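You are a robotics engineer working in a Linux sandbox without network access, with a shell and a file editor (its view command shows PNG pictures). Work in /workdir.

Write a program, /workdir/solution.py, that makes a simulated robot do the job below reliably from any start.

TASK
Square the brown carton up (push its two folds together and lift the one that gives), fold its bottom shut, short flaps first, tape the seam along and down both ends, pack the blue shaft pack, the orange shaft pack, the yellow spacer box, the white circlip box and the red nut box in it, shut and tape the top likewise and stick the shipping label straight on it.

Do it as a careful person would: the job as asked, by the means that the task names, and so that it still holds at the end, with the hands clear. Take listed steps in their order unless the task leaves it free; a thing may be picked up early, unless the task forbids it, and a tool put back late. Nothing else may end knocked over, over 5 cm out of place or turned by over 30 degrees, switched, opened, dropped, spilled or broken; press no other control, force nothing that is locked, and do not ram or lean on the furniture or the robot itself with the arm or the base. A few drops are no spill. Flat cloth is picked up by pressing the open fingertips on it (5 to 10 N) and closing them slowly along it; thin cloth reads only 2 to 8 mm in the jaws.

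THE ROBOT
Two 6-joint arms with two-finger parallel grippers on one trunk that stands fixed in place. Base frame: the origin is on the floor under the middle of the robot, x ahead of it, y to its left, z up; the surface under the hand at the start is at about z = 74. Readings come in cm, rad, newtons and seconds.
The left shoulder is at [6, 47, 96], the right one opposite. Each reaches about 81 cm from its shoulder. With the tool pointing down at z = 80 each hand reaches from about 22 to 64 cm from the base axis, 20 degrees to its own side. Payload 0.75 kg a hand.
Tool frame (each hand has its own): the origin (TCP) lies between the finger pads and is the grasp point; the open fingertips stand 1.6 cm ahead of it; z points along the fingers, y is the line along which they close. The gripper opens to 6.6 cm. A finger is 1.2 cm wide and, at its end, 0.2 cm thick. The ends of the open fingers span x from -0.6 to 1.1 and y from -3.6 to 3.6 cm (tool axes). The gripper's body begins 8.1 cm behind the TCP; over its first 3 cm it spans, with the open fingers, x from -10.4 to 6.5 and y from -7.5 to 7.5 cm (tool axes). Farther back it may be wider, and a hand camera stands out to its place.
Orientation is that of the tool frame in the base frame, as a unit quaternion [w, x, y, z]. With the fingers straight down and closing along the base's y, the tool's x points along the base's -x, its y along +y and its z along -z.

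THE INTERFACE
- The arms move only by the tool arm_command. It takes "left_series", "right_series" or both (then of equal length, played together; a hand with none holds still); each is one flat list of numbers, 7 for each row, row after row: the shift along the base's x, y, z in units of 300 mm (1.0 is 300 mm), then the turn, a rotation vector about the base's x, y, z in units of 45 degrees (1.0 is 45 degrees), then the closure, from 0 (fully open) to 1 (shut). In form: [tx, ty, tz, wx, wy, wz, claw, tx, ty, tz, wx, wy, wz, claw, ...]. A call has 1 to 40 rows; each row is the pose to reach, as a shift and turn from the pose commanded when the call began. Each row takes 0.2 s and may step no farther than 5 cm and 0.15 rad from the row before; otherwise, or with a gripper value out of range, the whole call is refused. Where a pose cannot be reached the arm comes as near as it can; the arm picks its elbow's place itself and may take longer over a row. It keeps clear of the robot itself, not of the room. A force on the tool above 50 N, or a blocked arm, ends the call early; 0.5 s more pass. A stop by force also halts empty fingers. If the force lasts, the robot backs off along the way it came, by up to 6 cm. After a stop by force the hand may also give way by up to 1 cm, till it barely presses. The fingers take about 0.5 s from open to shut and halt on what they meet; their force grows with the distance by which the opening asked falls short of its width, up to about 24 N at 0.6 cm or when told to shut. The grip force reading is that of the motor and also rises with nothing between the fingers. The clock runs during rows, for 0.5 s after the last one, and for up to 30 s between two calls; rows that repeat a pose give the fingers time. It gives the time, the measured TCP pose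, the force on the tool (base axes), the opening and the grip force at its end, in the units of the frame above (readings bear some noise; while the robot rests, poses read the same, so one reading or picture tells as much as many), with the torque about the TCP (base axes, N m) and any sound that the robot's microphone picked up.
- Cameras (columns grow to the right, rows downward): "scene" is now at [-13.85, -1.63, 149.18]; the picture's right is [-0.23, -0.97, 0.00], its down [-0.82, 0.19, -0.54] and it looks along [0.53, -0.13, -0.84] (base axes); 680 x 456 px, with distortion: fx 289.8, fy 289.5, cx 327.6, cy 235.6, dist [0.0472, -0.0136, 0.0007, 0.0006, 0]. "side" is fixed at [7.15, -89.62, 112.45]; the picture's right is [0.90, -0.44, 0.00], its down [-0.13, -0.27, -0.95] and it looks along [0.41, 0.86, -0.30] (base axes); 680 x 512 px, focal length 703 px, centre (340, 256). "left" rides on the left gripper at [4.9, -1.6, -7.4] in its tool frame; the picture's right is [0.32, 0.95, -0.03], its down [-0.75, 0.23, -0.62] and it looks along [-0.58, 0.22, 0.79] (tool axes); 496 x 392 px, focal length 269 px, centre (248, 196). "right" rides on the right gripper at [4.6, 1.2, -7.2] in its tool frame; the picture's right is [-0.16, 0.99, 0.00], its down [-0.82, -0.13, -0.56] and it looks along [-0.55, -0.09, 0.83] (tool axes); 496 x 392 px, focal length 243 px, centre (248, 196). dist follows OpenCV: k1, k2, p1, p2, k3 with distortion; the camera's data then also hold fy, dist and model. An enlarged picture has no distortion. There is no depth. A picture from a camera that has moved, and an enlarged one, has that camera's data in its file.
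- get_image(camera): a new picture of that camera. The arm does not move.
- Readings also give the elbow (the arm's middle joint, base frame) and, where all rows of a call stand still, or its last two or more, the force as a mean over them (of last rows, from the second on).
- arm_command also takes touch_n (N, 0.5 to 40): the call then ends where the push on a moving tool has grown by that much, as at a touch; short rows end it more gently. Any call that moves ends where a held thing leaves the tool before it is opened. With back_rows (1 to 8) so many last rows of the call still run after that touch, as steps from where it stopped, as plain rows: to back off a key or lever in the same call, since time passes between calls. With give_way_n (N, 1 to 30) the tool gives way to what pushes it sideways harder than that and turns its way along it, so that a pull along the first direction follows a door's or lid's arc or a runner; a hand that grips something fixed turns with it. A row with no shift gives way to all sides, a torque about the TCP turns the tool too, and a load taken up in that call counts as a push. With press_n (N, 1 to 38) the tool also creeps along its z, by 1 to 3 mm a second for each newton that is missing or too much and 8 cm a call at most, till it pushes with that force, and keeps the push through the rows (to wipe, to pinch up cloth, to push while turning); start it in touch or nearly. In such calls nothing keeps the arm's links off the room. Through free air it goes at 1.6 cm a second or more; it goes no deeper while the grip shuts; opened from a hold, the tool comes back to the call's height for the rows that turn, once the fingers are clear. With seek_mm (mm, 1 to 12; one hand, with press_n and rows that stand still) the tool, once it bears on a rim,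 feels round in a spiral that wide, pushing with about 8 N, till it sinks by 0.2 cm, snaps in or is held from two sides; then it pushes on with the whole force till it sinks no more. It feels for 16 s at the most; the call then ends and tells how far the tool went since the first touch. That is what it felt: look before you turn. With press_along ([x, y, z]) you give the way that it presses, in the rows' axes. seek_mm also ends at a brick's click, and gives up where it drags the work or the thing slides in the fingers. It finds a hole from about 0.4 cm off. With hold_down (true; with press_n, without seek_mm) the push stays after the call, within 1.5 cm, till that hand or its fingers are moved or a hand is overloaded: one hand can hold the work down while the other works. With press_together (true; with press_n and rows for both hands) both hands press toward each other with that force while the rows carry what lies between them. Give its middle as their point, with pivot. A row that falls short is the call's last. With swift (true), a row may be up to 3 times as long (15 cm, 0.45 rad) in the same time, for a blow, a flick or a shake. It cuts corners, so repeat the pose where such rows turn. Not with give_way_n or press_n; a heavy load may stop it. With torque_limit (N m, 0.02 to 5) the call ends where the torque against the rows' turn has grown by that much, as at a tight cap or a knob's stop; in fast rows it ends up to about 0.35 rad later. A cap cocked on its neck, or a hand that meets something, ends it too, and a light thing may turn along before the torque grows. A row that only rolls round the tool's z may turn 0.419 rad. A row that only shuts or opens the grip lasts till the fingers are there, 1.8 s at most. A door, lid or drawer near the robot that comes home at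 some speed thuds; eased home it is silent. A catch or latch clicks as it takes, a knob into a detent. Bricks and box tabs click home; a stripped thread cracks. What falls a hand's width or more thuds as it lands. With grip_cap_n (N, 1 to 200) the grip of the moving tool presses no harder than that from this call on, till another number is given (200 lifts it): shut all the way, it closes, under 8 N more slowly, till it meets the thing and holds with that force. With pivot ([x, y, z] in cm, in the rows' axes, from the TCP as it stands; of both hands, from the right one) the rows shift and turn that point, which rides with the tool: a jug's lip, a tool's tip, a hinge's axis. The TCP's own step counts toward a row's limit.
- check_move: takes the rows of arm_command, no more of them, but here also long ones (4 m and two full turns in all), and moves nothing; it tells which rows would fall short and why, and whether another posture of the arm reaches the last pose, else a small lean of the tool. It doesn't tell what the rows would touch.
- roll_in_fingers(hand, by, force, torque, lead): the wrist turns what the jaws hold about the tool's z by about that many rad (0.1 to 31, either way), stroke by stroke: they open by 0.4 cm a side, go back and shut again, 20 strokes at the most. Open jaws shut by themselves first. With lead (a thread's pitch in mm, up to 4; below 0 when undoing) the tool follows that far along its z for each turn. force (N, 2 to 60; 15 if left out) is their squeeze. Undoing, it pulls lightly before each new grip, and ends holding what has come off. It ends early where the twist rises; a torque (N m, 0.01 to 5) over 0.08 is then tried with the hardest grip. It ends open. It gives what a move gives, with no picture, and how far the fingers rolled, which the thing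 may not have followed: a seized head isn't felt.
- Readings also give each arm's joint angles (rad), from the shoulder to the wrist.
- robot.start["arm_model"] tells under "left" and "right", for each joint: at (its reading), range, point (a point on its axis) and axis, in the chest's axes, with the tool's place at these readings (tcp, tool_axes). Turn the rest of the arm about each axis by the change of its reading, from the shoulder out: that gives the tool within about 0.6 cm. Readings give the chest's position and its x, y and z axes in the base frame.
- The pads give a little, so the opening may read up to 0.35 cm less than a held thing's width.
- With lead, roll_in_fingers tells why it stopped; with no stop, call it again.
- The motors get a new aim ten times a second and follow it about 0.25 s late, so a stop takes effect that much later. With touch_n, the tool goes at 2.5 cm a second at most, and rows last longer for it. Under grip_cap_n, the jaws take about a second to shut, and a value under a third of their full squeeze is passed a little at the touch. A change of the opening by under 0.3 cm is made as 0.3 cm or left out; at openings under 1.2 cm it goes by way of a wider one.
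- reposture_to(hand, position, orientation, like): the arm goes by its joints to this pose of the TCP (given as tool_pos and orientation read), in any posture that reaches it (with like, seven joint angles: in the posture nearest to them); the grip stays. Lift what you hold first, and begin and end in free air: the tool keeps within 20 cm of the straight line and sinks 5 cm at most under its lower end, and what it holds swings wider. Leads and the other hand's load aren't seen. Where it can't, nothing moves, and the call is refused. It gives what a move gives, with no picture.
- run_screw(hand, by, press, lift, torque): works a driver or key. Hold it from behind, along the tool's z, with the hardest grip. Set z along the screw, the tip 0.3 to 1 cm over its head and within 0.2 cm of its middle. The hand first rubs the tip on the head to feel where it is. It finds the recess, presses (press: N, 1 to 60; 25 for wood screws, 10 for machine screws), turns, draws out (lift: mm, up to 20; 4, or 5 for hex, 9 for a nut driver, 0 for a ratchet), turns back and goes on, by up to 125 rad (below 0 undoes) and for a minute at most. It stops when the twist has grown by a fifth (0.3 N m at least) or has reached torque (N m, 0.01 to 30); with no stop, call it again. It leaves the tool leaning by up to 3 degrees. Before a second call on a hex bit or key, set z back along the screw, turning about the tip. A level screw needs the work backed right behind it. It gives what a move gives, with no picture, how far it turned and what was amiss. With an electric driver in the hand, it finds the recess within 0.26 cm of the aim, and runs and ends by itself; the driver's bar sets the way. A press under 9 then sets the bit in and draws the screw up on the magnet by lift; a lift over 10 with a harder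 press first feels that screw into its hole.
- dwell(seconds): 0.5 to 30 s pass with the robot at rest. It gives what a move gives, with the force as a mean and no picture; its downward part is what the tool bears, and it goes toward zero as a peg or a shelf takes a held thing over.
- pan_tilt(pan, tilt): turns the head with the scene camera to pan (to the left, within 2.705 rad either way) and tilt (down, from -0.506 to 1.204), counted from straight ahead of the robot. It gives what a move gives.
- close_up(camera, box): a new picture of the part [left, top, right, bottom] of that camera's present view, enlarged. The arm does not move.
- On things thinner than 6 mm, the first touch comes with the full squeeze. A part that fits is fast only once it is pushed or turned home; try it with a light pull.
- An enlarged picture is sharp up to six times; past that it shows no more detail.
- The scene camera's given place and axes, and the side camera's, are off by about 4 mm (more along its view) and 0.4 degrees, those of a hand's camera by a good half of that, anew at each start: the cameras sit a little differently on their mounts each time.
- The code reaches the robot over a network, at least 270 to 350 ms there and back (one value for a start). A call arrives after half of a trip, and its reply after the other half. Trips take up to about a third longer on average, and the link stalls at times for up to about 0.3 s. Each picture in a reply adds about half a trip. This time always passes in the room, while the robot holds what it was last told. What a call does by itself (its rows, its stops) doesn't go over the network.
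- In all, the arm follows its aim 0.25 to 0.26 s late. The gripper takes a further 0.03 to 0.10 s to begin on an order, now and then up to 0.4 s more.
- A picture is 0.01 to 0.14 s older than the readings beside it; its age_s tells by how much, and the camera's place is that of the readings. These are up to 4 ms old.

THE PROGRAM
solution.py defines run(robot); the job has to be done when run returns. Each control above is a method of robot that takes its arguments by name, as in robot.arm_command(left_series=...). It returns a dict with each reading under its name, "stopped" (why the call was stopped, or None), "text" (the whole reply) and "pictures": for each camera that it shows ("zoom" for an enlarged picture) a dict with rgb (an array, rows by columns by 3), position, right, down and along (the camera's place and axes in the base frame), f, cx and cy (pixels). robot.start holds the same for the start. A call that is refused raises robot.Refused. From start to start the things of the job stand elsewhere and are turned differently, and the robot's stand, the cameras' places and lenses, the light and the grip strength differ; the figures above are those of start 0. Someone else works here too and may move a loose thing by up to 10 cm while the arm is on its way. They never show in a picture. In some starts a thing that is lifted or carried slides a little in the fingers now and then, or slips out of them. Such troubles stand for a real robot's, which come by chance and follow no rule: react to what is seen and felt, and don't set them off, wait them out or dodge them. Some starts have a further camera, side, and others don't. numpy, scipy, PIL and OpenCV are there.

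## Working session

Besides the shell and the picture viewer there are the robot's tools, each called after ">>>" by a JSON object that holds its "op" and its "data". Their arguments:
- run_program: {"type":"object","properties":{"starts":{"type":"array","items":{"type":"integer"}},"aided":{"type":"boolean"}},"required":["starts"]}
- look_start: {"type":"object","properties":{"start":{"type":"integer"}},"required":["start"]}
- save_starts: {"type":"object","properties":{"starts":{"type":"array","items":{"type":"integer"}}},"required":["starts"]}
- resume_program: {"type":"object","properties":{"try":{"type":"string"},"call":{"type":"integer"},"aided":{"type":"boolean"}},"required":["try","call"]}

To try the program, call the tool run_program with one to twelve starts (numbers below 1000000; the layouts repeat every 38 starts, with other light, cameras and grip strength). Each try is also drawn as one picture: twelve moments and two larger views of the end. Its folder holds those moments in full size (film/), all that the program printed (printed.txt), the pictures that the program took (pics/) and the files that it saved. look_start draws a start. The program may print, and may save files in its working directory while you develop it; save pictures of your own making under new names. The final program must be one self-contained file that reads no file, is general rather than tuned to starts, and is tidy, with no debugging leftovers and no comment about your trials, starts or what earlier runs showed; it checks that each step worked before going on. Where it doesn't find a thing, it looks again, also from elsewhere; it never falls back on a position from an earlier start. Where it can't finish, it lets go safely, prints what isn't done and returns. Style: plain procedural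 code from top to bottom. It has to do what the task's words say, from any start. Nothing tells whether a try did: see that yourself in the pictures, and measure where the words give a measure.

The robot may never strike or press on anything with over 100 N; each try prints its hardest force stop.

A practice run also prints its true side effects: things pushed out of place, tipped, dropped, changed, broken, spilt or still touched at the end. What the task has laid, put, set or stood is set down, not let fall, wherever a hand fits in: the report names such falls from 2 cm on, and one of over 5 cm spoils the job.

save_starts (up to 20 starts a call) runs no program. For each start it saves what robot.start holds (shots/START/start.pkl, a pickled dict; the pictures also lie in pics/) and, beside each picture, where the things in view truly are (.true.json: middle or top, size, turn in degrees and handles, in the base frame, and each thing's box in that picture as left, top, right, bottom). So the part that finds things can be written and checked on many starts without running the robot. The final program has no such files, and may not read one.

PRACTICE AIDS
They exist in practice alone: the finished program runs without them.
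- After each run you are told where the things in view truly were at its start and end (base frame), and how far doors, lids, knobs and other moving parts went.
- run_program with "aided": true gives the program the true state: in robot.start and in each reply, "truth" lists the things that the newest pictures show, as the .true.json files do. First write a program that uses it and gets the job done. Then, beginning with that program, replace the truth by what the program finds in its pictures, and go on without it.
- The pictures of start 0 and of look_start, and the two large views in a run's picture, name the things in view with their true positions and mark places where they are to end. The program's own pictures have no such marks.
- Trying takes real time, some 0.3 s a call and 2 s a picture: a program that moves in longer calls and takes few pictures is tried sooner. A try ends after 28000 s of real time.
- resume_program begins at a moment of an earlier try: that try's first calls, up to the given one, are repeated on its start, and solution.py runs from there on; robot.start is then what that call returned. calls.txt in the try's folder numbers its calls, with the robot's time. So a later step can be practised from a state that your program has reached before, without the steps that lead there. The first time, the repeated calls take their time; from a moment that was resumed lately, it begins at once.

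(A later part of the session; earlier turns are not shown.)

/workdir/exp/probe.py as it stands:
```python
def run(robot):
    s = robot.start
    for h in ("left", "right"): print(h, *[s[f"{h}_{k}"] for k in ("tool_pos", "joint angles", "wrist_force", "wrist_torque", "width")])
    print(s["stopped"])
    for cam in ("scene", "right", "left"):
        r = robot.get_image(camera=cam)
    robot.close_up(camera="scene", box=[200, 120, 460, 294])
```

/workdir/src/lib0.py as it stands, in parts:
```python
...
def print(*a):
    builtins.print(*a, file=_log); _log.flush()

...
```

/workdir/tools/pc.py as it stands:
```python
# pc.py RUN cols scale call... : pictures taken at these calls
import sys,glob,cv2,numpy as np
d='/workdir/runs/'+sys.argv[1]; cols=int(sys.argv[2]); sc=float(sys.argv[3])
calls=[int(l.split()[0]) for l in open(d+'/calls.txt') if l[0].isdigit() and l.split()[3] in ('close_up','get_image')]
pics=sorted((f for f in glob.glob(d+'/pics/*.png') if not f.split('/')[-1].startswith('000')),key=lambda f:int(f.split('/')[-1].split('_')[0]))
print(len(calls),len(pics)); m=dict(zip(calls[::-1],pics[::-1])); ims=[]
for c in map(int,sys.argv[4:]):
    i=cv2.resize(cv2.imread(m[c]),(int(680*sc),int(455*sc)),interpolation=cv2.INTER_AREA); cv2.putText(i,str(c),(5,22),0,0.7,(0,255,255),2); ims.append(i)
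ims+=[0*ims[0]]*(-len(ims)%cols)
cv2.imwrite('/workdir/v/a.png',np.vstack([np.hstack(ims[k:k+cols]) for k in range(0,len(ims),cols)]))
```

View /workdir/v/a.png

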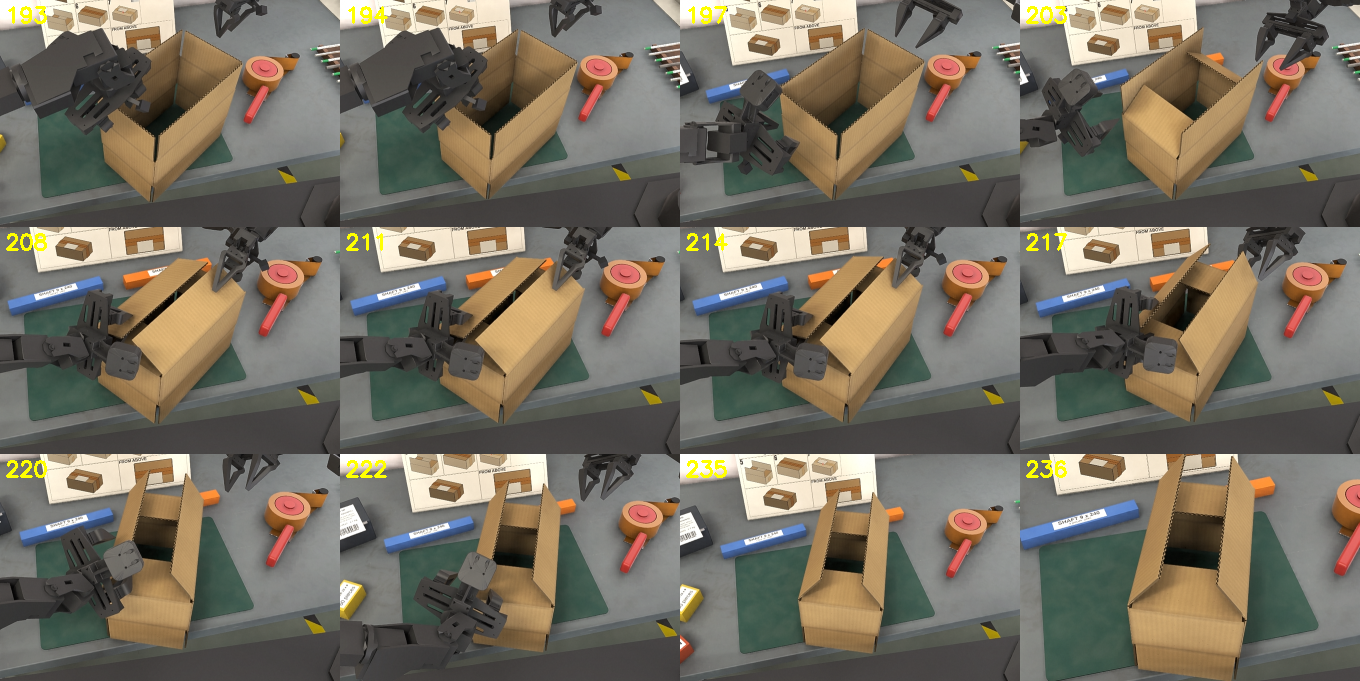

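```bash
cd /workdir && cat prog/g_carry.py; grep -n "def seal" -A32 prog/j_tape.py
```

```text
# ------------------------------------------------------------------ carrying the carton

def standing_frame(x, y, yaw):
    """Middle and axes of the standing carton: on its open flaps or, once it is turned over, on its bottom."""
    return np.array([x, y, world["table"] + MAT + (HINGE_HEIGHTS[0] + FLAP if world["lower flaps"] == OPEN else CARTON_HALF[2])]), turn(Z, yaw)


def note_standing(place):
    things[CARTON] = (*standing_frame(*place), CARTON_HALF)
    solids[CARTON] = carton_blocks(*standing_frame(*place), world["upper flaps"], world["lower flaps"])


@contextlib.contextmanager
def carton_imagined(place, upper, lower):
    """For planning ahead, takes the carton to stand at this place with these flaps."""
    present = things[CARTON], solids[CARTON], world["upper flaps"], world["lower flaps"]
    world.update({"upper flaps": upper, "lower flaps": lower})
    note_standing(place)
    yield
    things[CARTON], solids[CARTON], world["upper flaps"], world["lower flaps"] = present


def stands_at(place):
    return shift_between(things[CARTON], (*standing_frame(*place), CARTON_HALF)) < 4


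def see_standing(*likely_flaps, spread=12.0, least=0.57):
    """Looks at the standing carton; gives its middle, u and w, and notes the angles of its corner and upper flaps."""
    middle, axes, _ = things[CARTON]
    numbers = fit_carton(lambda n: carton_blocks(*standing_frame(*n[:3]), np.minimum(n[4:], 92), world["lower flaps"], n[3]),
                         [np.array([*middle[:2], yaw_of(axes[:, 0]), 90, *flaps]) for flaps in likely_flaps or [world["upper flaps"]]],
                         [2, 2, 8, 3 if world["lower flaps"] == OPEN else 0.5] + [spread] * 4, least)
    things[CARTON] = middle, axes, _ = (*standing_frame(*numbers[:3]), CARTON_HALF)
    world["corner angle"], world["upper flaps"] = numbers[3], np.minimum(numbers[4:], 90)
    return middle, axes[:, 0], axes[:, 1]


def see_shut():
    return see_standing(SHUT, spread=0.01, least=0.65)


def come_to_carton(plan, see=see_standing):
    """Takes hands to the start of the routes that plan() gives as {hand: poses}; anew if the carton was moved meanwhile."""
    for _ in range(4):
        routes, (middle, axes, half) = plan(), things[CARTON]
        for hand in routes:
            travel(hand, routes[hand])
        if axes[2, 2] > 0.5:
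            see()
        else:
            see_lying(middle - HALF_LENGTH * axes[:, 0], axes[:, 0], [90])
        if shift_between(things[CARTON], (middle, axes, half)) < 0.8:
            return routes
    raise Trouble("the carton does not keep still")


def along(routes, first, last, **how):
    """Moves the hands along a stretch of {hand: poses}."""
    move(**how, **{hand: poses[first:last] for hand, poses in routes.items()})


def on_short_flap(hand, middle, axes, pitch, splay, back=0.0, opening=0.0):
    """The pose in which a hand pinches the upper short flap on its side, clear of the far flap."""
    flap = turn(Y, -SIDE[hand] * splay)
    fingers = flap @ turn(X, -pitch) @ tool(-Z, x=-Y)
    tip = [-SIDE[hand] * END, np.interp(pitch, [0, 25, 37, 49], [0, 3, 1.8, 0]), HINGE_HEIGHTS[1]] + 4.9 * flap[:, 2]
    return middle + axes @ (tip + back * fingers[:, 2] / fingers[2, 2]), axes @ fingers, opening


def carrying_route(hand, carton, goal, pitch, splay):
    """Poses that come at a short flap, lift the carton, stand it at the goal and leave it."""
    (middle, axes), lift = carton[:2], 0.5 if world["packed"] else 1.5
    start, tilt = np.array([*middle[:2], yaw_of(axes[:, 0])]), 90 * (axes[2, 2] < 0.5)
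    frames = [(middle + lift * Z, axes)]
    for t in np.linspace(0.1, 1, 10):
        place, level = standing_frame(*(start + t * (goal - start)))
        c, s = cos_sin(tilt * (1 - t))
        tipped, half = level @ turn(X, tilt * (1 - t)), [*CARTON_HALF[:2], HINGE_HEIGHTS[0] + FLAP]
        off_platform = max(PLATFORM_FRONT + 1.5 - corners_of(place, tipped, half)[:, 0].min(), 0)
        frames.append((place + off_platform * X + (lift + half[1] * s + half[2] * (c - 1)) * Z, tipped))
    return ([on_short_flap(hand, middle, axes, pitch, splay, back, 5.8) for back in (4.6, 0)]
            + [on_short_flap(hand, *frame, pitch, splay) for frame in frames + [standing_frame(*goal)]]
            + [on_short_flap(hand, *standing_frame(*goal), angle, splay, back, 4.5) for angle, back in ((pitch, 0), (min(pitch, -10), 5.5))])


def flap_grips():
    """Pitches and splays to pinch a short flap at, the easiest first."""
    best_pitch = 25 if things[CARTON][1][2, 2] < 0.5 else -5
    return sorted(itertools.product(range(-29, 50, 6), (10, 16, 4)), key=lambda grip: abs(grip[0] - best_pitch) + 3 * abs(grip[1] - 10))


def reaches_flap(hand, carton):
    """Whether a hand could do its part in standing up a carton that lies with this middle and these axes."""
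    return most_room(hand, flap_grips(), functools.partial(carrying_route, hand, carton, world["packing place"]), AT_WORK, -1)[0] > -9


def carry_by_flaps(goal):
    """Takes the lying or standing carton by its short flaps and stands it at the goal (x, y, yaw)."""
    def route_of(hand):
        route = functools.partial(carrying_route, hand, things[CARTON], goal)
        return route(*roomiest(hand, flap_grips(), route, AT_WORK))

    routes = come_to_carton(lambda: {hand: route_of(hand) for hand in HANDS})
    along(routes, 1, 2)
    set_jaws(0, HANDS)
    show("pinch")  # dev
    if min(reading(hand, "width") for hand in HANDS) < 0.12:
        along({hand: poses[1::-1] for hand, poses in routes.items()}, 0, None)
        raise Trouble("a flap is not in the jaws")
    along(routes, 2, 3, step=0.4, push=dict.fromkeys(HANDS, 1.4 * len(world["packed"]) * Z))
    along(routes, 3, -3, step=1.5, swing=5)
    show("carried"); look("scene"); angles()  # dev
    along(routes, -3, -2, step=0.4, push=dict.fromkeys(HANDS, 0 * Z))
    along(routes, -2, -1, hold=2)
    along(routes, -1, None)
    note_standing(goal)
    see_standing()


def swing_end_nearer(hand):
    """Turns one end of the lying carton toward the robot by its flap. This is pinched low, or the fingers would catch the flap above."""
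    def swung(angle):
        (middle, axes, _), swing = things[CARTON], turn(Z, SIDE[hand] * angle)
        return middle + 5 * SIDE[hand] * (axes - swing @ axes)[:, 0] - 2.5 * Z, swing @ axes

    def route(pitch):
        return [on_short_flap(hand, *swung(angle), pitch, 0, back, opening) for angle, back, opening
                in ((0, 4.6, 5.8), (0, 0, 5.8), (7, 0, 0), (14, 0, 0), (14, 0, 4.5), (14, 4.6, 4.5))]

    routes = come_to_carton(lambda: {hand: route(*roomiest(hand, zip((25, 31, 19, 37, 43, 49)), route, AT_WORK))})
    along(routes, 1, 2)
    set_jaws(0, [hand])
    along(routes, 2, 4, step=0.6, swing=3)
    set_jaws(4.5, [hand])
    look("scene"); angles("swung")  # dev
    along(routes, 5, None)
    middle, axes = swung(14)
    see_lying(middle - HALF_LENGTH * axes[:, 0], axes[:, 0], [90])


def stand_up():
    """Stands the lying carton on its top. If a hand does not reach its flap, the other one first turns the carton toward it."""
    for hand in HANDS * 3:
        if not reaches_flap(hand, things[CARTON]):
            note("SWING", OTHER[hand])  # dev
            swing_end_nearer(OTHER[hand])
    carry_by_flaps(world["packing place"])
190:def seal():
191-    """Shuts the carton and tapes it; again as long as the tape shows a gap."""
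192-    forces = [7, 8.5]
193-    while not (tape_on_top_and_left_end() and tape_on_right_end()):
194-        if not forces:
195-            raise Trouble("the tape does not lie all along the seam and down both ends")
196-        if shift_between(things[CARTON], (*standing_frame(*world["taping place"]), CARTON_HALF)) > 2.5:
197-            if max(world["upper flaps"]) < 15:
198-                carry_by_flaps(world["taping place"])
199-            elif not world["packed"]:
200-                carry_by_ends(world["taping place"])
201-        if abs(world["corner angle"] - 90) > 3 and not world["packed"]:   # a squeeze from the ends squares it again
202-            note("RESQUARE", world["corner angle"])  # dev
203-            carry_by_ends(world["taping place"])
204-        fold_shut()
205-        take_gun()
206-        run_tape(forces.pop(0))
207-        put_down("right", things[GUN])
208-        park("right")
```

```bash
cd /workdir; cat tools/catch.py; for f in exp/dig{1,3,5,7}.py; do echo "== $f"; cat $f; done
```

```text
RUN 146 (dev Q=1, grips 14/16.5): 10/12; 84941 FAILED (red box at 65.8,12 too heavy x6, ended touching it); 201755 FAILED (bottom flaps do not go down, carton carried off); 215,177920 short flaps do not fold in (recovered)
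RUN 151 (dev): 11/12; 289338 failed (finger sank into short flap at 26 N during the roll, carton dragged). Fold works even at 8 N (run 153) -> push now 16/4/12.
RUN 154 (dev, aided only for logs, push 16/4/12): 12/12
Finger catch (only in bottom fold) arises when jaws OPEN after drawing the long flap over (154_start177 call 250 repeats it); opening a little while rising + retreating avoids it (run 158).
import re,glob,sys,numpy as np
def arr(s): return np.array(re.findall(r'-?\d+\.?\d*',s),float)
rows=[]
for f in sorted(glob.glob(f'/workdir/runs/{sys.argv[1]}_*/log.txt')):
    L=open(f).read().split('\n'); side='B'; ev={}
    for i,l in enumerate(L):
        if 'taping its top' in l: side='T'
        m=re.match(r'\d+ (rolled|closed) (\w) p \[(.*?)\] dp \[(.*?)\] dR \[(.*?)\] F \[(.*?)\] w (\S+)',l)
        if m:
            fit=arr(next(x for x in L[i:] if 'carton fit' in x).split('fit')[1])
            s=1 if m[2]=='r' else -1; a=np.radians(fit[2]); A=np.array([[np.cos(a),np.sin(a),0],[-np.sin(a),np.cos(a),0],[0,0,s]])*s
            ev[side,m[2],m[1]]=(A@(arr(m[3])-[*fit[:2],0]),A@arr(m[4]),A@arr(m[6]),float(m[7]))
        m=re.match(r'\d+ behind (\w)\w+ (\S+)',l)
        if m and (side,m[1],'closed') in ev:
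            p,dp,F,w=ev.pop((side,m[1],'closed')); r=ev[side,m[1],'rolled']
            rows.append((side,m[1],round(13.7-p[0]-w/2*0.462,2),f'{side} {m[1]} in {13.7-p[0]-w/2*0.462:.2f} aside {-p[1]:.1f} dp {dp.round(1)} w {w} r {r[1].round(1)} '+('CAUGHT' if float(m[2])>1.2 else '')))
for r in sorted(rows): print(r[3])
== exp/dig1.py
def rel(tag):
    look('scene'); angles(tag); M,B,_=things[CARTON]
    for h in HANDS:
        p,R=pose_now(h); pc,Rc,_=pose_sent(h); A=B@turn(Z,180*(h=='left'))
        note('   ',h[0],'dp',(p-pc)@A,'dR',np.degrees(vector_of(Rc.T@R)).round(1),'F',reading(h,'wrist_force')@A,'w',reading(h,'width'))
def job(robot):
    routes = come_to_carton(lambda: {hand: drawing_over_route(hand) for hand in HANDS})
    along(routes, 1, 4, step=1.2); rel('down')
    exert(left=-26 * Z, right=-26 * Z); rel('26'); look('left'); look_closely(pose_now('left')[0],8)
    for k in range(4,8):
        along(routes, k, k+1, step=1, swing=3.5, push={hand: things[CARTON][1] @ [0, -5*(k-3)/4 * SIDE[hand], -26] for hand in HANDS}); rel(f'row{k}'); look('left')
== exp/dig3.py
def snap(tag):
    p,R=pose_now('right'); c=p-reading('right','width')/2*R[:,1]-4*R[:,2]-1.5*R[:,1]
    ims=[look('right')['rgb']]
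    for cam in ('side','scene'):
        if cam=='side':
            try: v=ask('get_image',camera=cam)['pictures'][cam]
            except Trouble: continue
            d=c-v['position']; x,y=v['cx']+v['f']*(d@v['right'])/(d@v['along']),v['cy']+v['f']*(d@v['down'])/(d@v['along'])
            ims.append(ask('close_up',camera=cam,box=[int(x-60),int(y-45),int(x+60),int(y+45)])['pictures']['zoom']['rgb'])
        else: ims.append(look_closely(c,6)['rgb'])
    angles(tag); show(tag,['right']); SH.append(np.hstack([cv2.resize(np.asarray(i,np.uint8),(440,330)) for i in ims]))
    cv2.imwrite('sheet.png',np.vstack(SH)[...,::-1])
SH=[]
def job(robot):
    hand,opening='right',6.6
    route=[astride_long_flap(hand, 80, opening, up, back) for up, back in ((0.35, 0), (opening / 8.5, 0), (0.75, 2.5), (1.2, 8))]
    snap('closed')
    move(step=0.4, swing=4, hold=1, push={hand: 0 * Z}, **{hand: route[:1]}); snap('opened')
    move(step=1, **{hand: route[1:3]}); snap('back')
== exp/dig5.py
def true_carton():
    look('scene'); T=DEV['truth']; c=T[CARTON]; M,B,H=things[CARTON]
    yaw=c['yaw']; l,r=T['brown carton left wall'],T['brown carton right wall']
    if l['n']==r['n']==DEV['n']:
        yaw=yaw_of(np.subtract(r['centre'],l['centre'])); m=np.add(r['centre'],l['centre'])/2
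        if abs(yaw+50)>90: yaw=(yaw+360)%360-180
    else: m=np.array(T['brown carton inside']['centre'] if 'centre' in T.get('brown carton inside',{}) and T['brown carton inside']['n']==DEV['n'] else np.array(c['centre'])+8.2*heading(yaw+90))
    m=m+DEV['gauge']; things[CARTON]=(np.array([m[0],m[1],M[2]]),turn(Z,yaw),H)
def pose(hand,roll,opening,up,back=0.0):
    v=V[hand]; fingers = turn(Y, v['slant']) @ turn(Z, -roll) @ tool(-Z, x=X)
    return on_carton([END - v['inn'] + back, -v['aside'], HINGE_HEIGHTS[1] + up] + opening / 2 * fingers[:, 1], fingers, opening, hand)
V={}
def job(robot):
    rng=np.random.default_rng(SEED)
    with_both(astride_long_flap,[(80,6.6,0.35),(45,6.6,0.5),(80,6.6,0.7,1.5)],step=0.5,swing=5,push=dict.fromkeys(HANDS,0*Z))
    true_carton()
    for k in range(N):
        P=draw(rng)
        with_both(pose,[(80,6.6,0.6)],step=0.8)
        with_both(pose,[(80,6.6,0.3)],hold=2,push={hand: things[CARTON][1] @ [0, -4 * SIDE[hand], -P[0]] for hand in HANDS})
        with_both(pose,[(80,o,0.3,P[2]*(6.6-o)/4.4) for o in (6.6,4.6,P[3])],step=0.3,hold=3,push=dict.fromkeys(HANDS,-P[1]*Z))
        w={h:float(reading(h,'width')) for h in HANDS}
        with_both(pose,[(80,6.6,0.35)],step=0.4,hold=1,push=dict.fromkeys(HANDS,0*Z))
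        with_both(pose,[(80,6.6,0.75),(80,6.6,0.75,1.6)],step=1)
        true_carton()
        b={h:abs((pose_now(h)[0]-pose(h,80,6.6,0.75,1.6)[0])@things[CARTON][1][:,0]) for h in HANDS}
        for h in HANDS: note('S',h[0],*P,V[h]['inn'],V[h]['aside'],V[h]['slant'],w[h],b[h])
        if max(b.values())>1:
            with_both(pose,[(45,6.6,0.35),(45,6.6,0.75,1.6),(80,6.6,0.75,1.6)],step=0.5,swing=4); true_carton()
            note('freed',[abs((pose_now(h)[0]-pose(h,80,6.6,0.75,1.6)[0])@things[CARTON][1][:,0]) for h in HANDS])
        if k%10==9: note('at',things[CARTON][0],yaw_of(things[CARTON][1][:,0]))
== exp/dig7.py
def job(robot):
    if FIT:
        link['readings']={k:v for k,v in robot.start.items() if k.startswith(HANDS)}
        take_stock('right'); note_standing(np.array(FIT)); world['upper flaps']=(68,88,68,90)
        leave_long_flap('left',4.5); look('scene'); angles('out')
    else: press_long_flaps_down()
```

```bash
cd /workdir && python3 tools/catch.py 154 | cut -c1-220 | head -40; grep -h -A4 "rolled l" runs/154_start17[07]/log.txt | cut -c1-200 | head -24; sed -n 1,48p prog/k_flip.py
```

```text
B l in 4.45 aside 3.7 dp [-0.1 -0.6 -0.1] w 2.09 r [ 0.   0.  -0.1] 
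B l in 4.56 aside 3.1 dp [-0.3 -0.4  0. ] w 2.31 r [ 0.1 -0.3 -0.3] CAUGHT
B l in 4.59 aside 2.9 dp [-0.3 -0.2  0.1] w 2.32 r [ 0.1 -0.2 -0. ] 
B l in 4.63 aside 3.2 dp [-0.3 -0.2  0.2] w 2.4 r [ 0.1 -0.3 -0.1] CAUGHT
B l in 4.66 aside 3.0 dp [-0.3 -0.1  0.2] w 2.39 r [ 0.2 -0.2 -0.1] 
B l in 4.71 aside 3.2 dp [-0.3 -0.3  0. ] w 2.39 r [ 0.1 -0.3 -0.4] 
B l in 4.72 aside 3.1 dp [-0.3 -0.1  0.1] w 2.48 r [-0.  -0.5 -0.2] CAUGHT
B l in 4.74 aside 3.9 dp [-0.4 -0.5 -0.1] w 2.32 r [ 0.1  0.2 -0.2] 
B l in 4.83 aside 2.9 dp [-0.4 -0.2  0.4] w 2.51 r [ 0.1 -0.3 -0.2] 
B l in 4.92 aside 3.1 dp [-0.3 -0.   0.3] w 2.55 r [ 0.  -0.5 -0.3] 
B l in 4.99 aside 3.6 dp [-0.4 -0.1  0.5] w 2.7 r [ 0.1 -0.7 -0.2] 
B l in 5.07 aside 3.5 dp [-0.3 -0.   0.3] w 2.67 r [-0.1 -0.6 -0.2] 
B r in 4.64 aside 2.8 dp [-0.9  0.3  0. ] w 2.37 r [-0.1 -0.  -0.3] CAUGHT
B r in 4.66 aside 3.1 dp [-0.6  0.1  0.1] w 2.05 r [ 0.   0.1 -0. ] 
B r in 4.75 aside 2.8 dp [-1.   0.2  0.3] w 2.48 r [-0.3 -0.  -0.2] 
B r in 4.75 aside 2.9 dp [-0.8  0.2  0.1] w 2.41 r [-0.1  0.  -0. ] 
B r in 4.75 aside 2.9 dp [-1.   0.2  0.2] w 2.37 r [-0.1 -0.1 -0.2] 
B r in 4.77 aside 3.4 dp [-1.   0.2  0.1] w 2.52 r [-0.2 -0.  -0.2] 
B r in 4.84 aside 2.8 dp [-0.9  0.4  0.2] w 2.39 r [-0.1  0.1  0.1] 
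B r in 4.84 aside 2.8 dp [-1.2  0.4  0.3] w 2.4 r [-0.2 -0.1 -0.2] 
B r in 4.86 aside 2.6 dp [-1.   0.2  0.2] w 2.34 r [-0.   0.  -0.2] 
B r in 4.89 aside 2.9 dp [-1.1  0.4  0.4] w 2.36 r [-0.1  0.1 -0.1] CAUGHT
B r in 4.90 aside 2.8 dp [-1.   0.3  0.3] w 2.34 r [-0.1  0.1 -0.2] 
B r in 5.03 aside 3.2 dp [-0.8  0.2  0.1] w 2.26 r [ 0.1  0.1 -0. ] 
T l in 4.55 aside 3.4 dp [-0.2 -0.  -0.1] w 2.26 r [ 0.2 -0.1 -0.2] 
T l in 4.58 aside 3.6 dp [-0.4 -0.2 -0. ] w 2.48 r [ 0.3 -0.4 -0.4] 
T l in 4.62 aside 3.5 dp [-0.3 -0.1 -0. ] w 2.38 r [ 0.2 -0.1 -0.3] 
T l in 4.64 aside 3.4 dp [-0.2 -0.  -0.1] w 2.26 r [ 0.2 -0.2 -0.4] 
T l in 4.64 aside 3.5 dp [-0.3 -0.1  0.3] w 2.34 r [ 0.2 -0.2 -0.2] 
T l in 4.71 aside 3.3 dp [-0.3  0.1 -0. ] w 2.28 r [ 0.2 -0.1 -0.4] 
T l in 4.74 aside 3.8 dp [-0.4 -0.4  0.1] w 2.38 r [ 0.2 -0.5 -0.2] 
T l in 4.76 aside 3.4 dp [-0.4 -0.1  0.1] w 2.4 r [ 0.2 -0.2 -0.3] 
T l in 4.80 aside 3.3 dp [-0.4  0.   0.2] w 2.42 r [ 0.2 -0.1 -0.4] 
T l in 4.81 aside 3.3 dp [-0.4  0.   0.1] w 2.39 r [ 0.2  0.  -0.4] 
T l in 4.91 aside 3.1 dp [-0.1 -0.1 -0.2] w 2.13 r [ 0.1 -0.4 -0.2] 
T l in 5.00 aside 3.4 dp [-0.4 -0.2  0.2] w 2.45 r [ 0.3 -0.4 -0.3] 
T r in 4.63 aside 3.2 dp [-1.   0.2 -0.2] w 2.16 r [-0.2  0.  -0.3] 
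T r in 4.70 aside 3.2 dp [-0.9  0.1 -0.2] w 2.28 r [-0.2 -0.1 -0.3] 
T r in 4.85 aside 3.5 dp [-0.7 -0.2  0. ] w 2.4 r [ 0.1  0.1 -0.2] 
T r in 4.87 aside 3.0 dp [-0.9  0.2 -0.1] w 2.28 r [ 0.1 -0.1 -0.3] 
215 rolled l p [37.49 -7.68 96.09] dp [ 0.18  0.29 -0.12] dR [-1.5  2.   1.9] F [-4.4 16.9 17. ] w 6.46
215 rolled r p [ 40.92 -24.96  96.02] dp [ 0.03  0.1  -0.18] dR [ 1.2 -1.3  1.4] F [-10.8  -4.   13. ] w 6.46
215  carton (32.30 -21.20 88.30) -54.00 90  {backB:37.8 frontB:40.5 leftB:93.9 rightB:93.9}
216 closed l p [36.8  -7.68 94.52] dp [ 0.33 -0.14  0.22] dR [-0.9  0.   0.8] F [ 10.1 -15.6   9.8] w 2.4
216 closed r p [ 41.71 -24.79  94.64] dp [-0.31  0.95  0.34] dR [ 1.5 -0.   1.2] F [-14.4   6.9  14. ] w 2.34
--
592 rolled l p [37.39 -8.02 88.14] dp [ 0.02  0.27 -0.26] dR [-1.   2.5  1.3] F [-3.1 13.8 13.6] w 6.5
592 rolled r p [ 41.17 -25.54  88.19] dp [ 0.13 -0.18 -0.22] dR [ 1.  -1.7  1.1] F [-9.7 -3.9 12.1] w 6.46
592  carton (45.40 -11.90 80.40) -52.00 90  {backT:39.9 frontT:36.4 leftT:94.5 rightT:94.2}
593 closed l p [36.73 -7.99 86.58] dp [ 0.33 -0.29  0.08] dR [-1.1  0.2  0.7] F [ 13.3 -21.1   6.4] w 2.4
593 closed r p [ 41.65 -25.14  86.5 ] dp [-0.33  0.76  0.  ] dR [0.9 0.  1.1] F [-15.6   2.6  13. ] w 2.34
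--
248 rolled l p [37.11 -8.04 96.  ] dp [ 0.21  0.26 -0.21] dR [-1.7  2.7  2.2] F [-3.7 15.3 17.2] w 6.42
248 rolled r p [ 40.6  -25.18  96.1 ] dp [ 0.01  0.19 -0.12] dR [ 1.  -1.4  1.5] F [-10.5  -4.7  12.4] w 6.42
248  carton (31.90 -21.60 88.10) -53.00 90  {backB:37.5 frontB:39.7 leftB:94.2 rightB:93.7}
249 closed l p [36.16 -8.19 94.68] dp [ 0.42 -0.17  0.38] dR [-0.9 -0.1  0.8] F [ 11.8 -18.1   7.8] w 2.51
249 closed r p [ 41.41 -24.95  94.65] dp [-0.37  1.11  0.35] dR [1.3 0.  1.1] F [-7.1  9.4 15.4] w 2.36
--
618 rolled l p [36.74 -8.24 88.02] dp [-0.15  0.13 -0.39] dR [-1.3  2.8  1.7] F [-2.5 12.2 14. ] w 6.46
618 rolled r p [ 40.67 -25.51  88.19] dp [ 0.03 -0.08 -0.22] dR [ 1.2 -1.9  1.4] F [-6.3 -6.2 14.1] w 6.42
618  carton (44.90 -12.10 80.20) -52.00 90  {backT:39.6 frontT:37.8 leftT:94.2 leftwall:92.1 rightT:94.0 rightwall:92.1}
619 closed l p [36.16 -8.14 86.62] dp [ 0.25 -0.34  0.11] dR [-0.8 -0.4  0.5] F [ 14.3 -24.3   7.1] w 2.39
619 closed r p [ 41.07 -25.14  86.43] dp [-0.49  0.84 -0.07] dR [0.8 0.8 0.9] F [-15.7   6.3  14.7] w 2.32
# ------------------------------------------------------------------ turning the carton over

def on_end_wall(hand, frame, height, twist, tilt, out=0.0, up=0.0):
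    """The pose in which both pads of a hand bear on the end wall on its side."""
    half_turn = turn(Z, 180 * (hand == "left"))
    tip = [CARTON_HALF[0] + 0.6 * abs(cos_sin(tilt)[1]) + out, 0, height]
    return in_frame((frame[0] + up * Z, frame[1] @ half_turn), tip, turn(X, twist) @ tool(lean(-X, 90 - tilt), x=Z), FULL_OPENING)


def squeezing_route(hand, goal, way, twist, tilt):
    """Poses that come at an end wall, carry the carton to the goal and leave it. With a way of 1 or -1 they roll it over."""
    middle, axes, _ = things[CARTON]
    start, height = np.array([*middle[:2], yaw_of(axes[:, 0])]), -1.5 if way else 2.5
    poses = [on_end_wall(hand, (middle, axes), height, twist, tilt, out, up) for out, up in ((2.5, 6), (2, 0), (0, 0))]
    for t, lift in [(t, 2.5 if way else 0.8) for t in np.linspace(0, 1, 19)] + [(1, 0)]:
        (place, level), (c, s) = standing_frame(*(start + t * (goal - start))), cos_sin(180 * t * abs(way))
        rolled = level @ turn(X, 180 * t * way)
        above_mat = (place[2] - world["table"] - MAT + height) * c if c > 0 else (height - CARTON_HALF[2]) * c
        frame = place * FLAT + (world["table"] + MAT + min(above_mat + lift + 20 * s, 21)) * Z - height * rolled[:, 2], rolled
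        poses.append(on_end_wall(hand, frame, height, twist, tilt * c))
    return poses + [on_end_wall(hand, frame, height, twist, tilt * c, out, up) for out, up in ((2.5, 0.3), (3, 7))]


def carry_by_ends(goal, way=0):
    """Takes the standing carton between both hands and stands it at the goal; with a way of 1 or -1, the other way up."""
    grips = sorted(itertools.product(range(-180, 180, 10), (17, -17)), key=lambda grip: -grip[1] * cos_sin(grip[0])[0])

    def route_of(hand):
        return squeezing_route(hand, goal, way, *roomiest(hand, grips, lambda *grip: squeezing_route(hand, goal, way, *grip), AT_WORK))

    def pushes(yaw):
        return {hand: 18 * SIDE[hand] * heading(yaw) for hand in HANDS}

    routes = come_to_carton(lambda: {hand: route_of(hand) for hand in HANDS})
    along(routes, 1, 2)
    along(routes, 2, 3, step=0.5)
    exert(**pushes(yaw_of(things[CARTON][1][:, 0])))
    show("squeeze")  # dev
    along(routes, 3, 4, step=0.6)
    along(routes, 4, -3, step=1.5, swing=5, push=pushes(goal[2]))
    show("carried"); look("scene"); angles()  # dev
    along(routes, -3, -2, step=0.4, hold=1)
    exert(left=0 * Z, right=0 * Z)
    along(routes, -2, None, step=1.2)
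    if way:
        world.update({"lower flaps": SHUT, "upper flaps": OPEN})
    note_standing(goal)
    see_standing()
```

```bash
cd /workdir && cat > /tmp/c.py <<'E'
import re,glob,numpy as np
def arr(s): return np.array(re.findall(r'-?\d+\.?\d*',s),float)
rows=[]
for f in sorted(glob.glob('/workdir/runs/*/log.txt')):
    run=f.split('/')[-2]
    if int(run[:3])<95: continue
    L=open(f).read().split('\n')
    for i,l in enumerate(L):
        if re.match(r'\d+ closed l',l):
            wl,wr=float(l.split()[-1]),float(L[i+1].split()[-1])
            fit=next((x for x in L[i:i+5] if 'carton fit' in x),'fit')
            nxt=next((x for x in L[i+2:i+9] if 'closed' in x or 'TROUBLE' in x or 'RETRY' in x),'')
            rows.append((max(wl,wr),run,l.split()[0],wl,wr,arr(fit.split('fit')[1])[4:8].round(),nxt[:50]))
print(len(rows)); print(np.percentile([r[0] for r in rows],[10,50,75,90]))
for r in sorted(rows,key=lambda r:-r[0])[:26]: print(*r[1:])
A=np.array([r[5] for r in rows if len(r[5])==4 and r[0]<2.6]); print(np.percentile(A,[0,5,50,95],axis=0))
E
python3 /tmp/c.py; cp exp/probe.py solution.py
```

```text
294
[2.15   2.35   2.4375 2.53  ]
095_start3 298 3.16 3.26 [60. 82. 55. 90.] 
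095_start1 227 3.21 3.06 [61. 88. 50. 90.] 
095_start15 461 3.19 3.17 [59. 83. 55. 90.] 
095_start1 288 3.15 2.49 [70. 84. 48. 90.] 
095_start1 407 2.88 2.43 [39. 92. 92. 90.] 
105_start6 268 2.35 2.73 [63. 90. 52. 90.] 269 TROUBLE the long flaps do not come over the sh
111_start24 607 2.28 2.7 [71. 90. 73. 90.] 
154_start178 260 2.7 2.48 [65. 90. 64. 90.] 
095_start3 247 2.69 2.52 [66. 88. 65. 90.] 
105_start6 313 2.35 2.67 [65. 90. 50. 90.] 314 TROUBLE the long flaps do not come over the sh
154_start56773 230 2.67 2.52 [65. 90. 68. 90.] 
120_start65 295 2.64 2.52 [69. 90. 65. 90.] 
120_start61 337 2.45 2.63 [65. 90. 69. 90.] 
095_start1 346 2.61 2.34 [68. 91. 46. 90.] 
096_start23 246 2.29 2.6 [66. 90. 71. 90.] 
095_start10 325 2.59 2.5 [71. 90. 70. 90.] 
105_start14 219 2.28 2.58 [63. 90. 71. 90.] 
105_start16 251 2.35 2.58 [65. 91. 37. 90.] 252 TROUBLE the long flaps do not come over the sh
097_start23 248 2.29 2.57 [66. 90. 71. 90.] 
105_start11 333 2.29 2.57 [63. 90. 46. 90.] 334 TROUBLE the long flaps do not come over the sh
105_start6 361 2.19 2.57 [63. 90. 56. 90.] 362 TROUBLE the long flaps do not come over the sh
110_start31 597 2.11 2.56 [70. 90. 74. 90.] 
129_start170 216 2.5 2.56 [69. 90. 72. 90.] 218 closed carton (33.50 -21.40 88.30) -50.00 90  
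105_start9 216 2.55 2.09 [64. 90. 71. 90.] 
109_start24 696 2.1 2.55 [72. 90. 74. 90.] 
109_start44 624 2.09 2.55 [71. 90. 74. 90.] 
[[ 2. 88. 24. 90.]
 [65. 90. 35. 90.]
 [71. 90. 72. 90.]
 [75. 91. 75. 90.]]
```

>>> {"op": "resume_program", "data": {"try": "160_start231396", "call": 207}}

```text
start 231396: the program ran to its end; ended at 434 s after 4 calls; force stops 0; side effects: ct carton back bottom is still touched; ct carton right bottom is still touched; ct carton front bottom is still touched; ct carton left bottom is still touched; picture: runs/161_start231396/film.png
truly, at the start (base frame, cm): brown carton middle [45.3, -5.0, 73.4], turned -94.0 degrees; blue shaft pack middle [61.6, 8.1, 74.4], turned -77.0 degrees; brown carton inside top [40.8, -4.7, 81.6], turned -94.0 degrees; orange shaft pack middle [65.4, -22.2, 74.4], turned -82.0 degrees; yellow spacer box middle [42.4, 28.3, 75.0], turned -28.0 degrees; white circlip box middle [39.8, 38.7, 75.0], turned -16.0 degrees; red nut box middle [29.1, 29.7, 75.0], turned 133.0 degrees; shipping label middle [63.5, 29.4, 80.5], turned -68.0 degrees; brown carton front bottom flap middle [36.2, -4.4, 73.4], turned to 0.0 degrees (shut 90.0, open 0.0); brown carton back bottom flap middle [35.1, -20.3, 74.3], turned to 0.0 degrees (shut 90.0, open 0.0); brown carton left bottom flap middle [36.9, 1.1, 74.1], turned to 0.0 degrees (shut 90.0, open 0.0); brown carton back wall middle [44.2, -20.9, 74.3], turned to 178.0 degrees (shut 90.0, open 0.0); brown carton left wall middle [45.6, 0.5, 74.1], turned to 2.0 degrees (shut 90.0, open 0.0); brown carton right bottom flap middle [35.2, -25.9, 73.7], turned to -0.0 degrees (shut 90.0, open 0.0); brown carton front top flap middle [54.4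, -5.5, 73.4], turned to 0.0 degrees (shut 90.0, open 0.0); brown carton back top flap middle [53.4, -21.5, 74.3], turned to 0.0 degrees (shut 90.0, open 0.0)
truly, at the end (base frame, cm): brown carton middle [31.4, -21.4, 86.4], turned -50.0 degrees; blue shaft pack middle [61.6, 8.1, 74.4], turned -77.0 degrees; brown carton inside top [37.7, -16.2, 90.8], turned -50.0 degrees; orange shaft pack middle [65.4, -22.2, 74.4], turned -82.0 degrees; yellow spacer box middle [42.4, 28.3, 75.0], turned -28.0 degrees; white circlip box middle [39.8, 38.7, 75.0], turned -16.0 degrees; red nut box middle [29.1, 29.7, 75.0], turned 133.0 degrees; shipping label middle [63.5, 29.4, 80.5], turned -68.0 degrees; brown carton left bottom flap middle [31.4, -8.4, 90.8], turned to 93.2 degrees (shut 90.0, open 0.0); brown carton right bottom flap middle [43.5, -23.4, 90.8], turned to 92.7 degrees (shut 90.0, open 0.0); brown carton left wall middle [28.7, -5.4, 86.4], turned to 92.3 degrees (shut 90.0, open 0.0); brown carton right wall middle [46.3, -26.4, 86.4], turned to 92.3 degrees (shut 90.0, open 0.0); brown carton front bottom flap middle [34.2, -19.1, 93.3], turned to 63.0 degrees (shut 90.0, open 0.0); brown carton back bottom flap middle [40.7, -12.8, 93.1], turned to 66.0 degrees (shut 90.0, open 0.0); brown carton back wall middle [43.6, -10.5, 86.4], turned to 87.7 degrees (shut 90.0, open 0.0); brown carton left top flap middle [28.7, -5.4, 77.6], turned to 0.0 degrees (shut 90.0, open 0.0)
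truly, parts that move: brown carton front bottom flap turns from 90 (shut) to 0 (open) degrees: 0 at the start, -0.6 to 63 on the way, 63 at the end; brown carton back bottom flap turns from 90 (shut) to 0 (open) degrees: 0 at the start, -0.5 to 66 on the way, 66 at the end; brown carton left bottom flap turns from 90 (shut) to 0 (open) degrees: 0 at the start, -14.3 to 103.6 on the way, 93.2 at the end; brown carton back wall turns from 90 (shut) to 0 (open) degrees: 178 at the start, 45 to 178 on the way, 87.7 at the end; brown carton left wall turns from 90 (shut) to 0 (open) degrees: 2 at the start, 2 to 135 on the way, 92.3 at the end; brown carton right bottom flap turns from 90 (shut) to 0 (open) degrees: -0 at the start, -10.4 to 107.3 on the way, 92.7 at the end; brown carton front top flap turns from 90 (shut) to 0 (open) degrees: 0 at the start, -0.6 to 1.4 on the way, -0.6 at the end; brown carton back top flap turns from 90 (shut) to 0 (open) degrees: 0 at the start, 0 to 0.6 on the way, 0.6 at the end
left [33.02, -6.56, 92.73] [1.18, 0.464, 0.0, 1.745, -2.07, 0.264, 0.857] [8.6, -12.1, 11.4] [-0.79, -0.37, 0.33] 2.74
right [40.72, -25.78, 93.23] [0.161, 0.565, 0.0, 1.559, 0.89, 1.712, -0.974] [-10.0, 4.8, 13.2] [0.86, 0.55, 0.33] 2.79
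None
```

```bash
cd /workdir; for s in 519724 189071; do awk '$4=="close_up" && $1>200 && $1<420 {printf "%s ", $1}' runs/160_start$s/calls.txt; echo; done; C=$(awk '$4=="close_up" && $1>235 && $1<400 {print $1}' runs/160_start519724/calls.txt | awk 'NR%2' | head -24 | tr '\n' ' ') && python3 tools/pc.py 160_start519724 5 0.4 $C
```

```text
202 206 210 214 217 232 235 243 244 247 255 256 259 265 270 272 288 291 300 303 312 315 329 332 341 344 358 361 370 373 389 392 401 404 418 
214 217 225 226 229 237 238 241 247 252 254 256 260 264 266 272 273 284 286 287 314 315 318 325 327 329 334 338 341 347 348 359 361 362 368 379 380 386 394 409 410 411 417 
235 235
```

View /workdir/v/a.png

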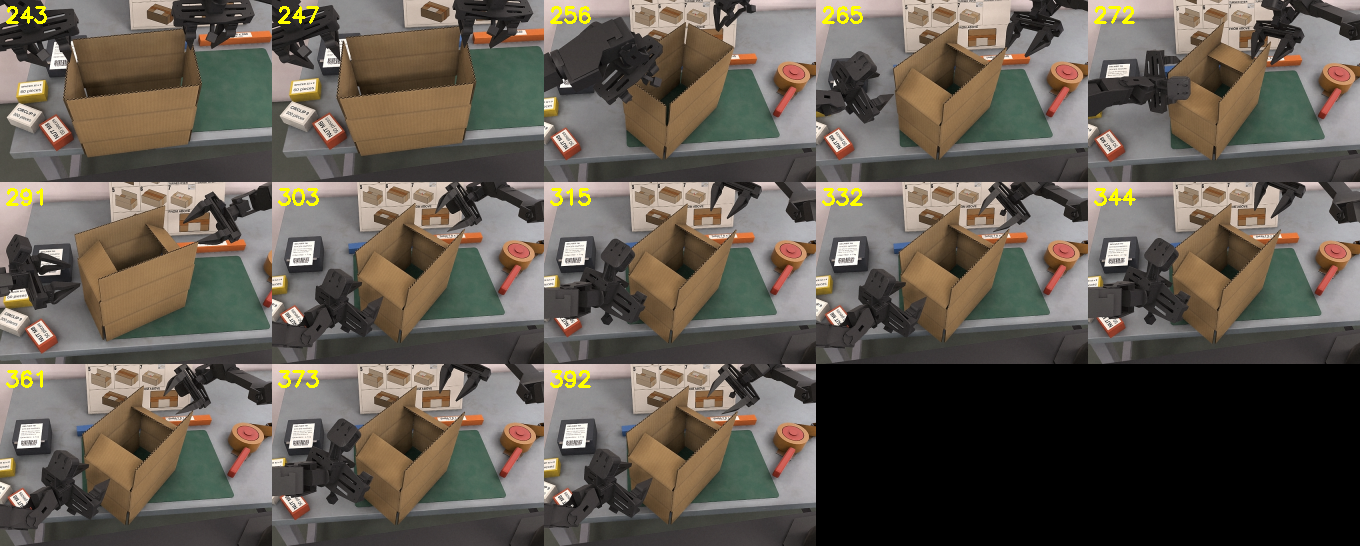

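```bash
cd /workdir && python3 tools/pc.py 160_start519724 4 0.5 265 270 272 288 && cp v/a.png /tmp/a1.png && python3 tools/pc.py 160_start189071 4 0.5 247 252 254 256 260 264 266 272 && python3 -c "
import cv2,numpy as np
cv2.imwrite('v/a.png',np.vstack([cv2.imread('/tmp/a1.png'),cv2.imread('v/a.png')]))"; sed -n 260,290p runs/160_start519724/calls.txt | cut -c1-40 | paste - - - - -; sed -n 244,316p runs/160_start189071/calls.txt | cut -c1-40 | paste - - - - -
```

```text
235 235
237 237
260 556.6 s arm_command	261 558.5 s arm_command	262 561.5 s arm_command	263 565.6 s arm_command	264 568.5 s arm_command
265 568.9 s close_up	266 572.9 s arm_command	267 574.7 s arm_command	268 579.4 s arm_command	269 584.5 s arm_command
270 584.8 s close_up	271 591.0 s arm_command	272 591.3 s close_up	273 594.4 s arm_command	274 596.2 s arm_command
275 597.5 s arm_command	276 599.2 s arm_command	277 600.2 s reposture_to	278 605.1 s arm_command	279 606.4 s arm_command
280 608.0 s arm_command	281 609.9 s arm_command	282 610.9 s reposture_to	283 616.8 s arm_command	284 618.1 s arm_command
285 619.7 s arm_command	286 621.0 s arm_command	287 622.7 s arm_command	288 623.0 s close_up	289 632.9 s arm_command
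290 637.2 s arm_command				
244 514.4 s arm_command	245 519.0 s arm_command	246 521.4 s arm_command	247 521.8 s close_up	248 525.8 s arm_command
249 527.8 s arm_command	250 532.5 s arm_command	251 536.5 s arm_command	252 536.9 s close_up	253 542.4 s arm_command
254 542.7 s close_up	255 545.7 s arm_command	256 546.0 s close_up	257 551.1 s arm_command	258 555.0 s arm_command
259 559.2 s arm_command	260 559.6 s close_up	261 562.6 s arm_command	262 564.3 s arm_command	263 566.2 s arm_command
264 566.5 s close_up	265 572.8 s arm_command	266 573.1 s close_up	267 575.6 s arm_command	268 577.4 s arm_command
269 579.3 s arm_command	270 580.8 s arm_command	271 588.5 s arm_command	272 588.9 s close_up	273 589.6 s close_up
274 597.7 s arm_command	275 598.0 s get_image	276 601.7 s arm_command	277 602.0 s get_image	278 604.3 s arm_command
279 606.4 s arm_command	280 608.4 s arm_command	281 612.9 s arm_command	282 620.9 s arm_command	283 622.4 s arm_command
284 622.8 s close_up	285 628.7 s arm_command	286 629.1 s close_up	287 629.7 s close_up	288 631.1 s arm_command
289 632.6 s arm_command	290 634.5 s arm_command	291 636.4 s arm_command	292 637.5 s reposture_to	293 639.7 s arm_command
294 641.4 s arm_command	295 642.6 s arm_command	296 645.0 s arm_command	297 646.8 s arm_command	298 647.9 s reposture_to
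299 653.0 s arm_command	300 654.9 s arm_command	301 656.0 s reposture_to	302 664.9 s arm_command	303 667.3 s arm_command
304 670.8 s arm_command	305 672.8 s arm_command	306 674.0 s arm_command	307 675.4 s arm_command	308 677.1 s arm_command
309 680.2 s arm_command	310 683.3 s arm_command	311 690.0 s arm_command	312 691.2 s arm_command	313 692.9 s arm_command
314 693.3 s close_up	315 697.1 s close_up	316 702.8 s arm_command		
```

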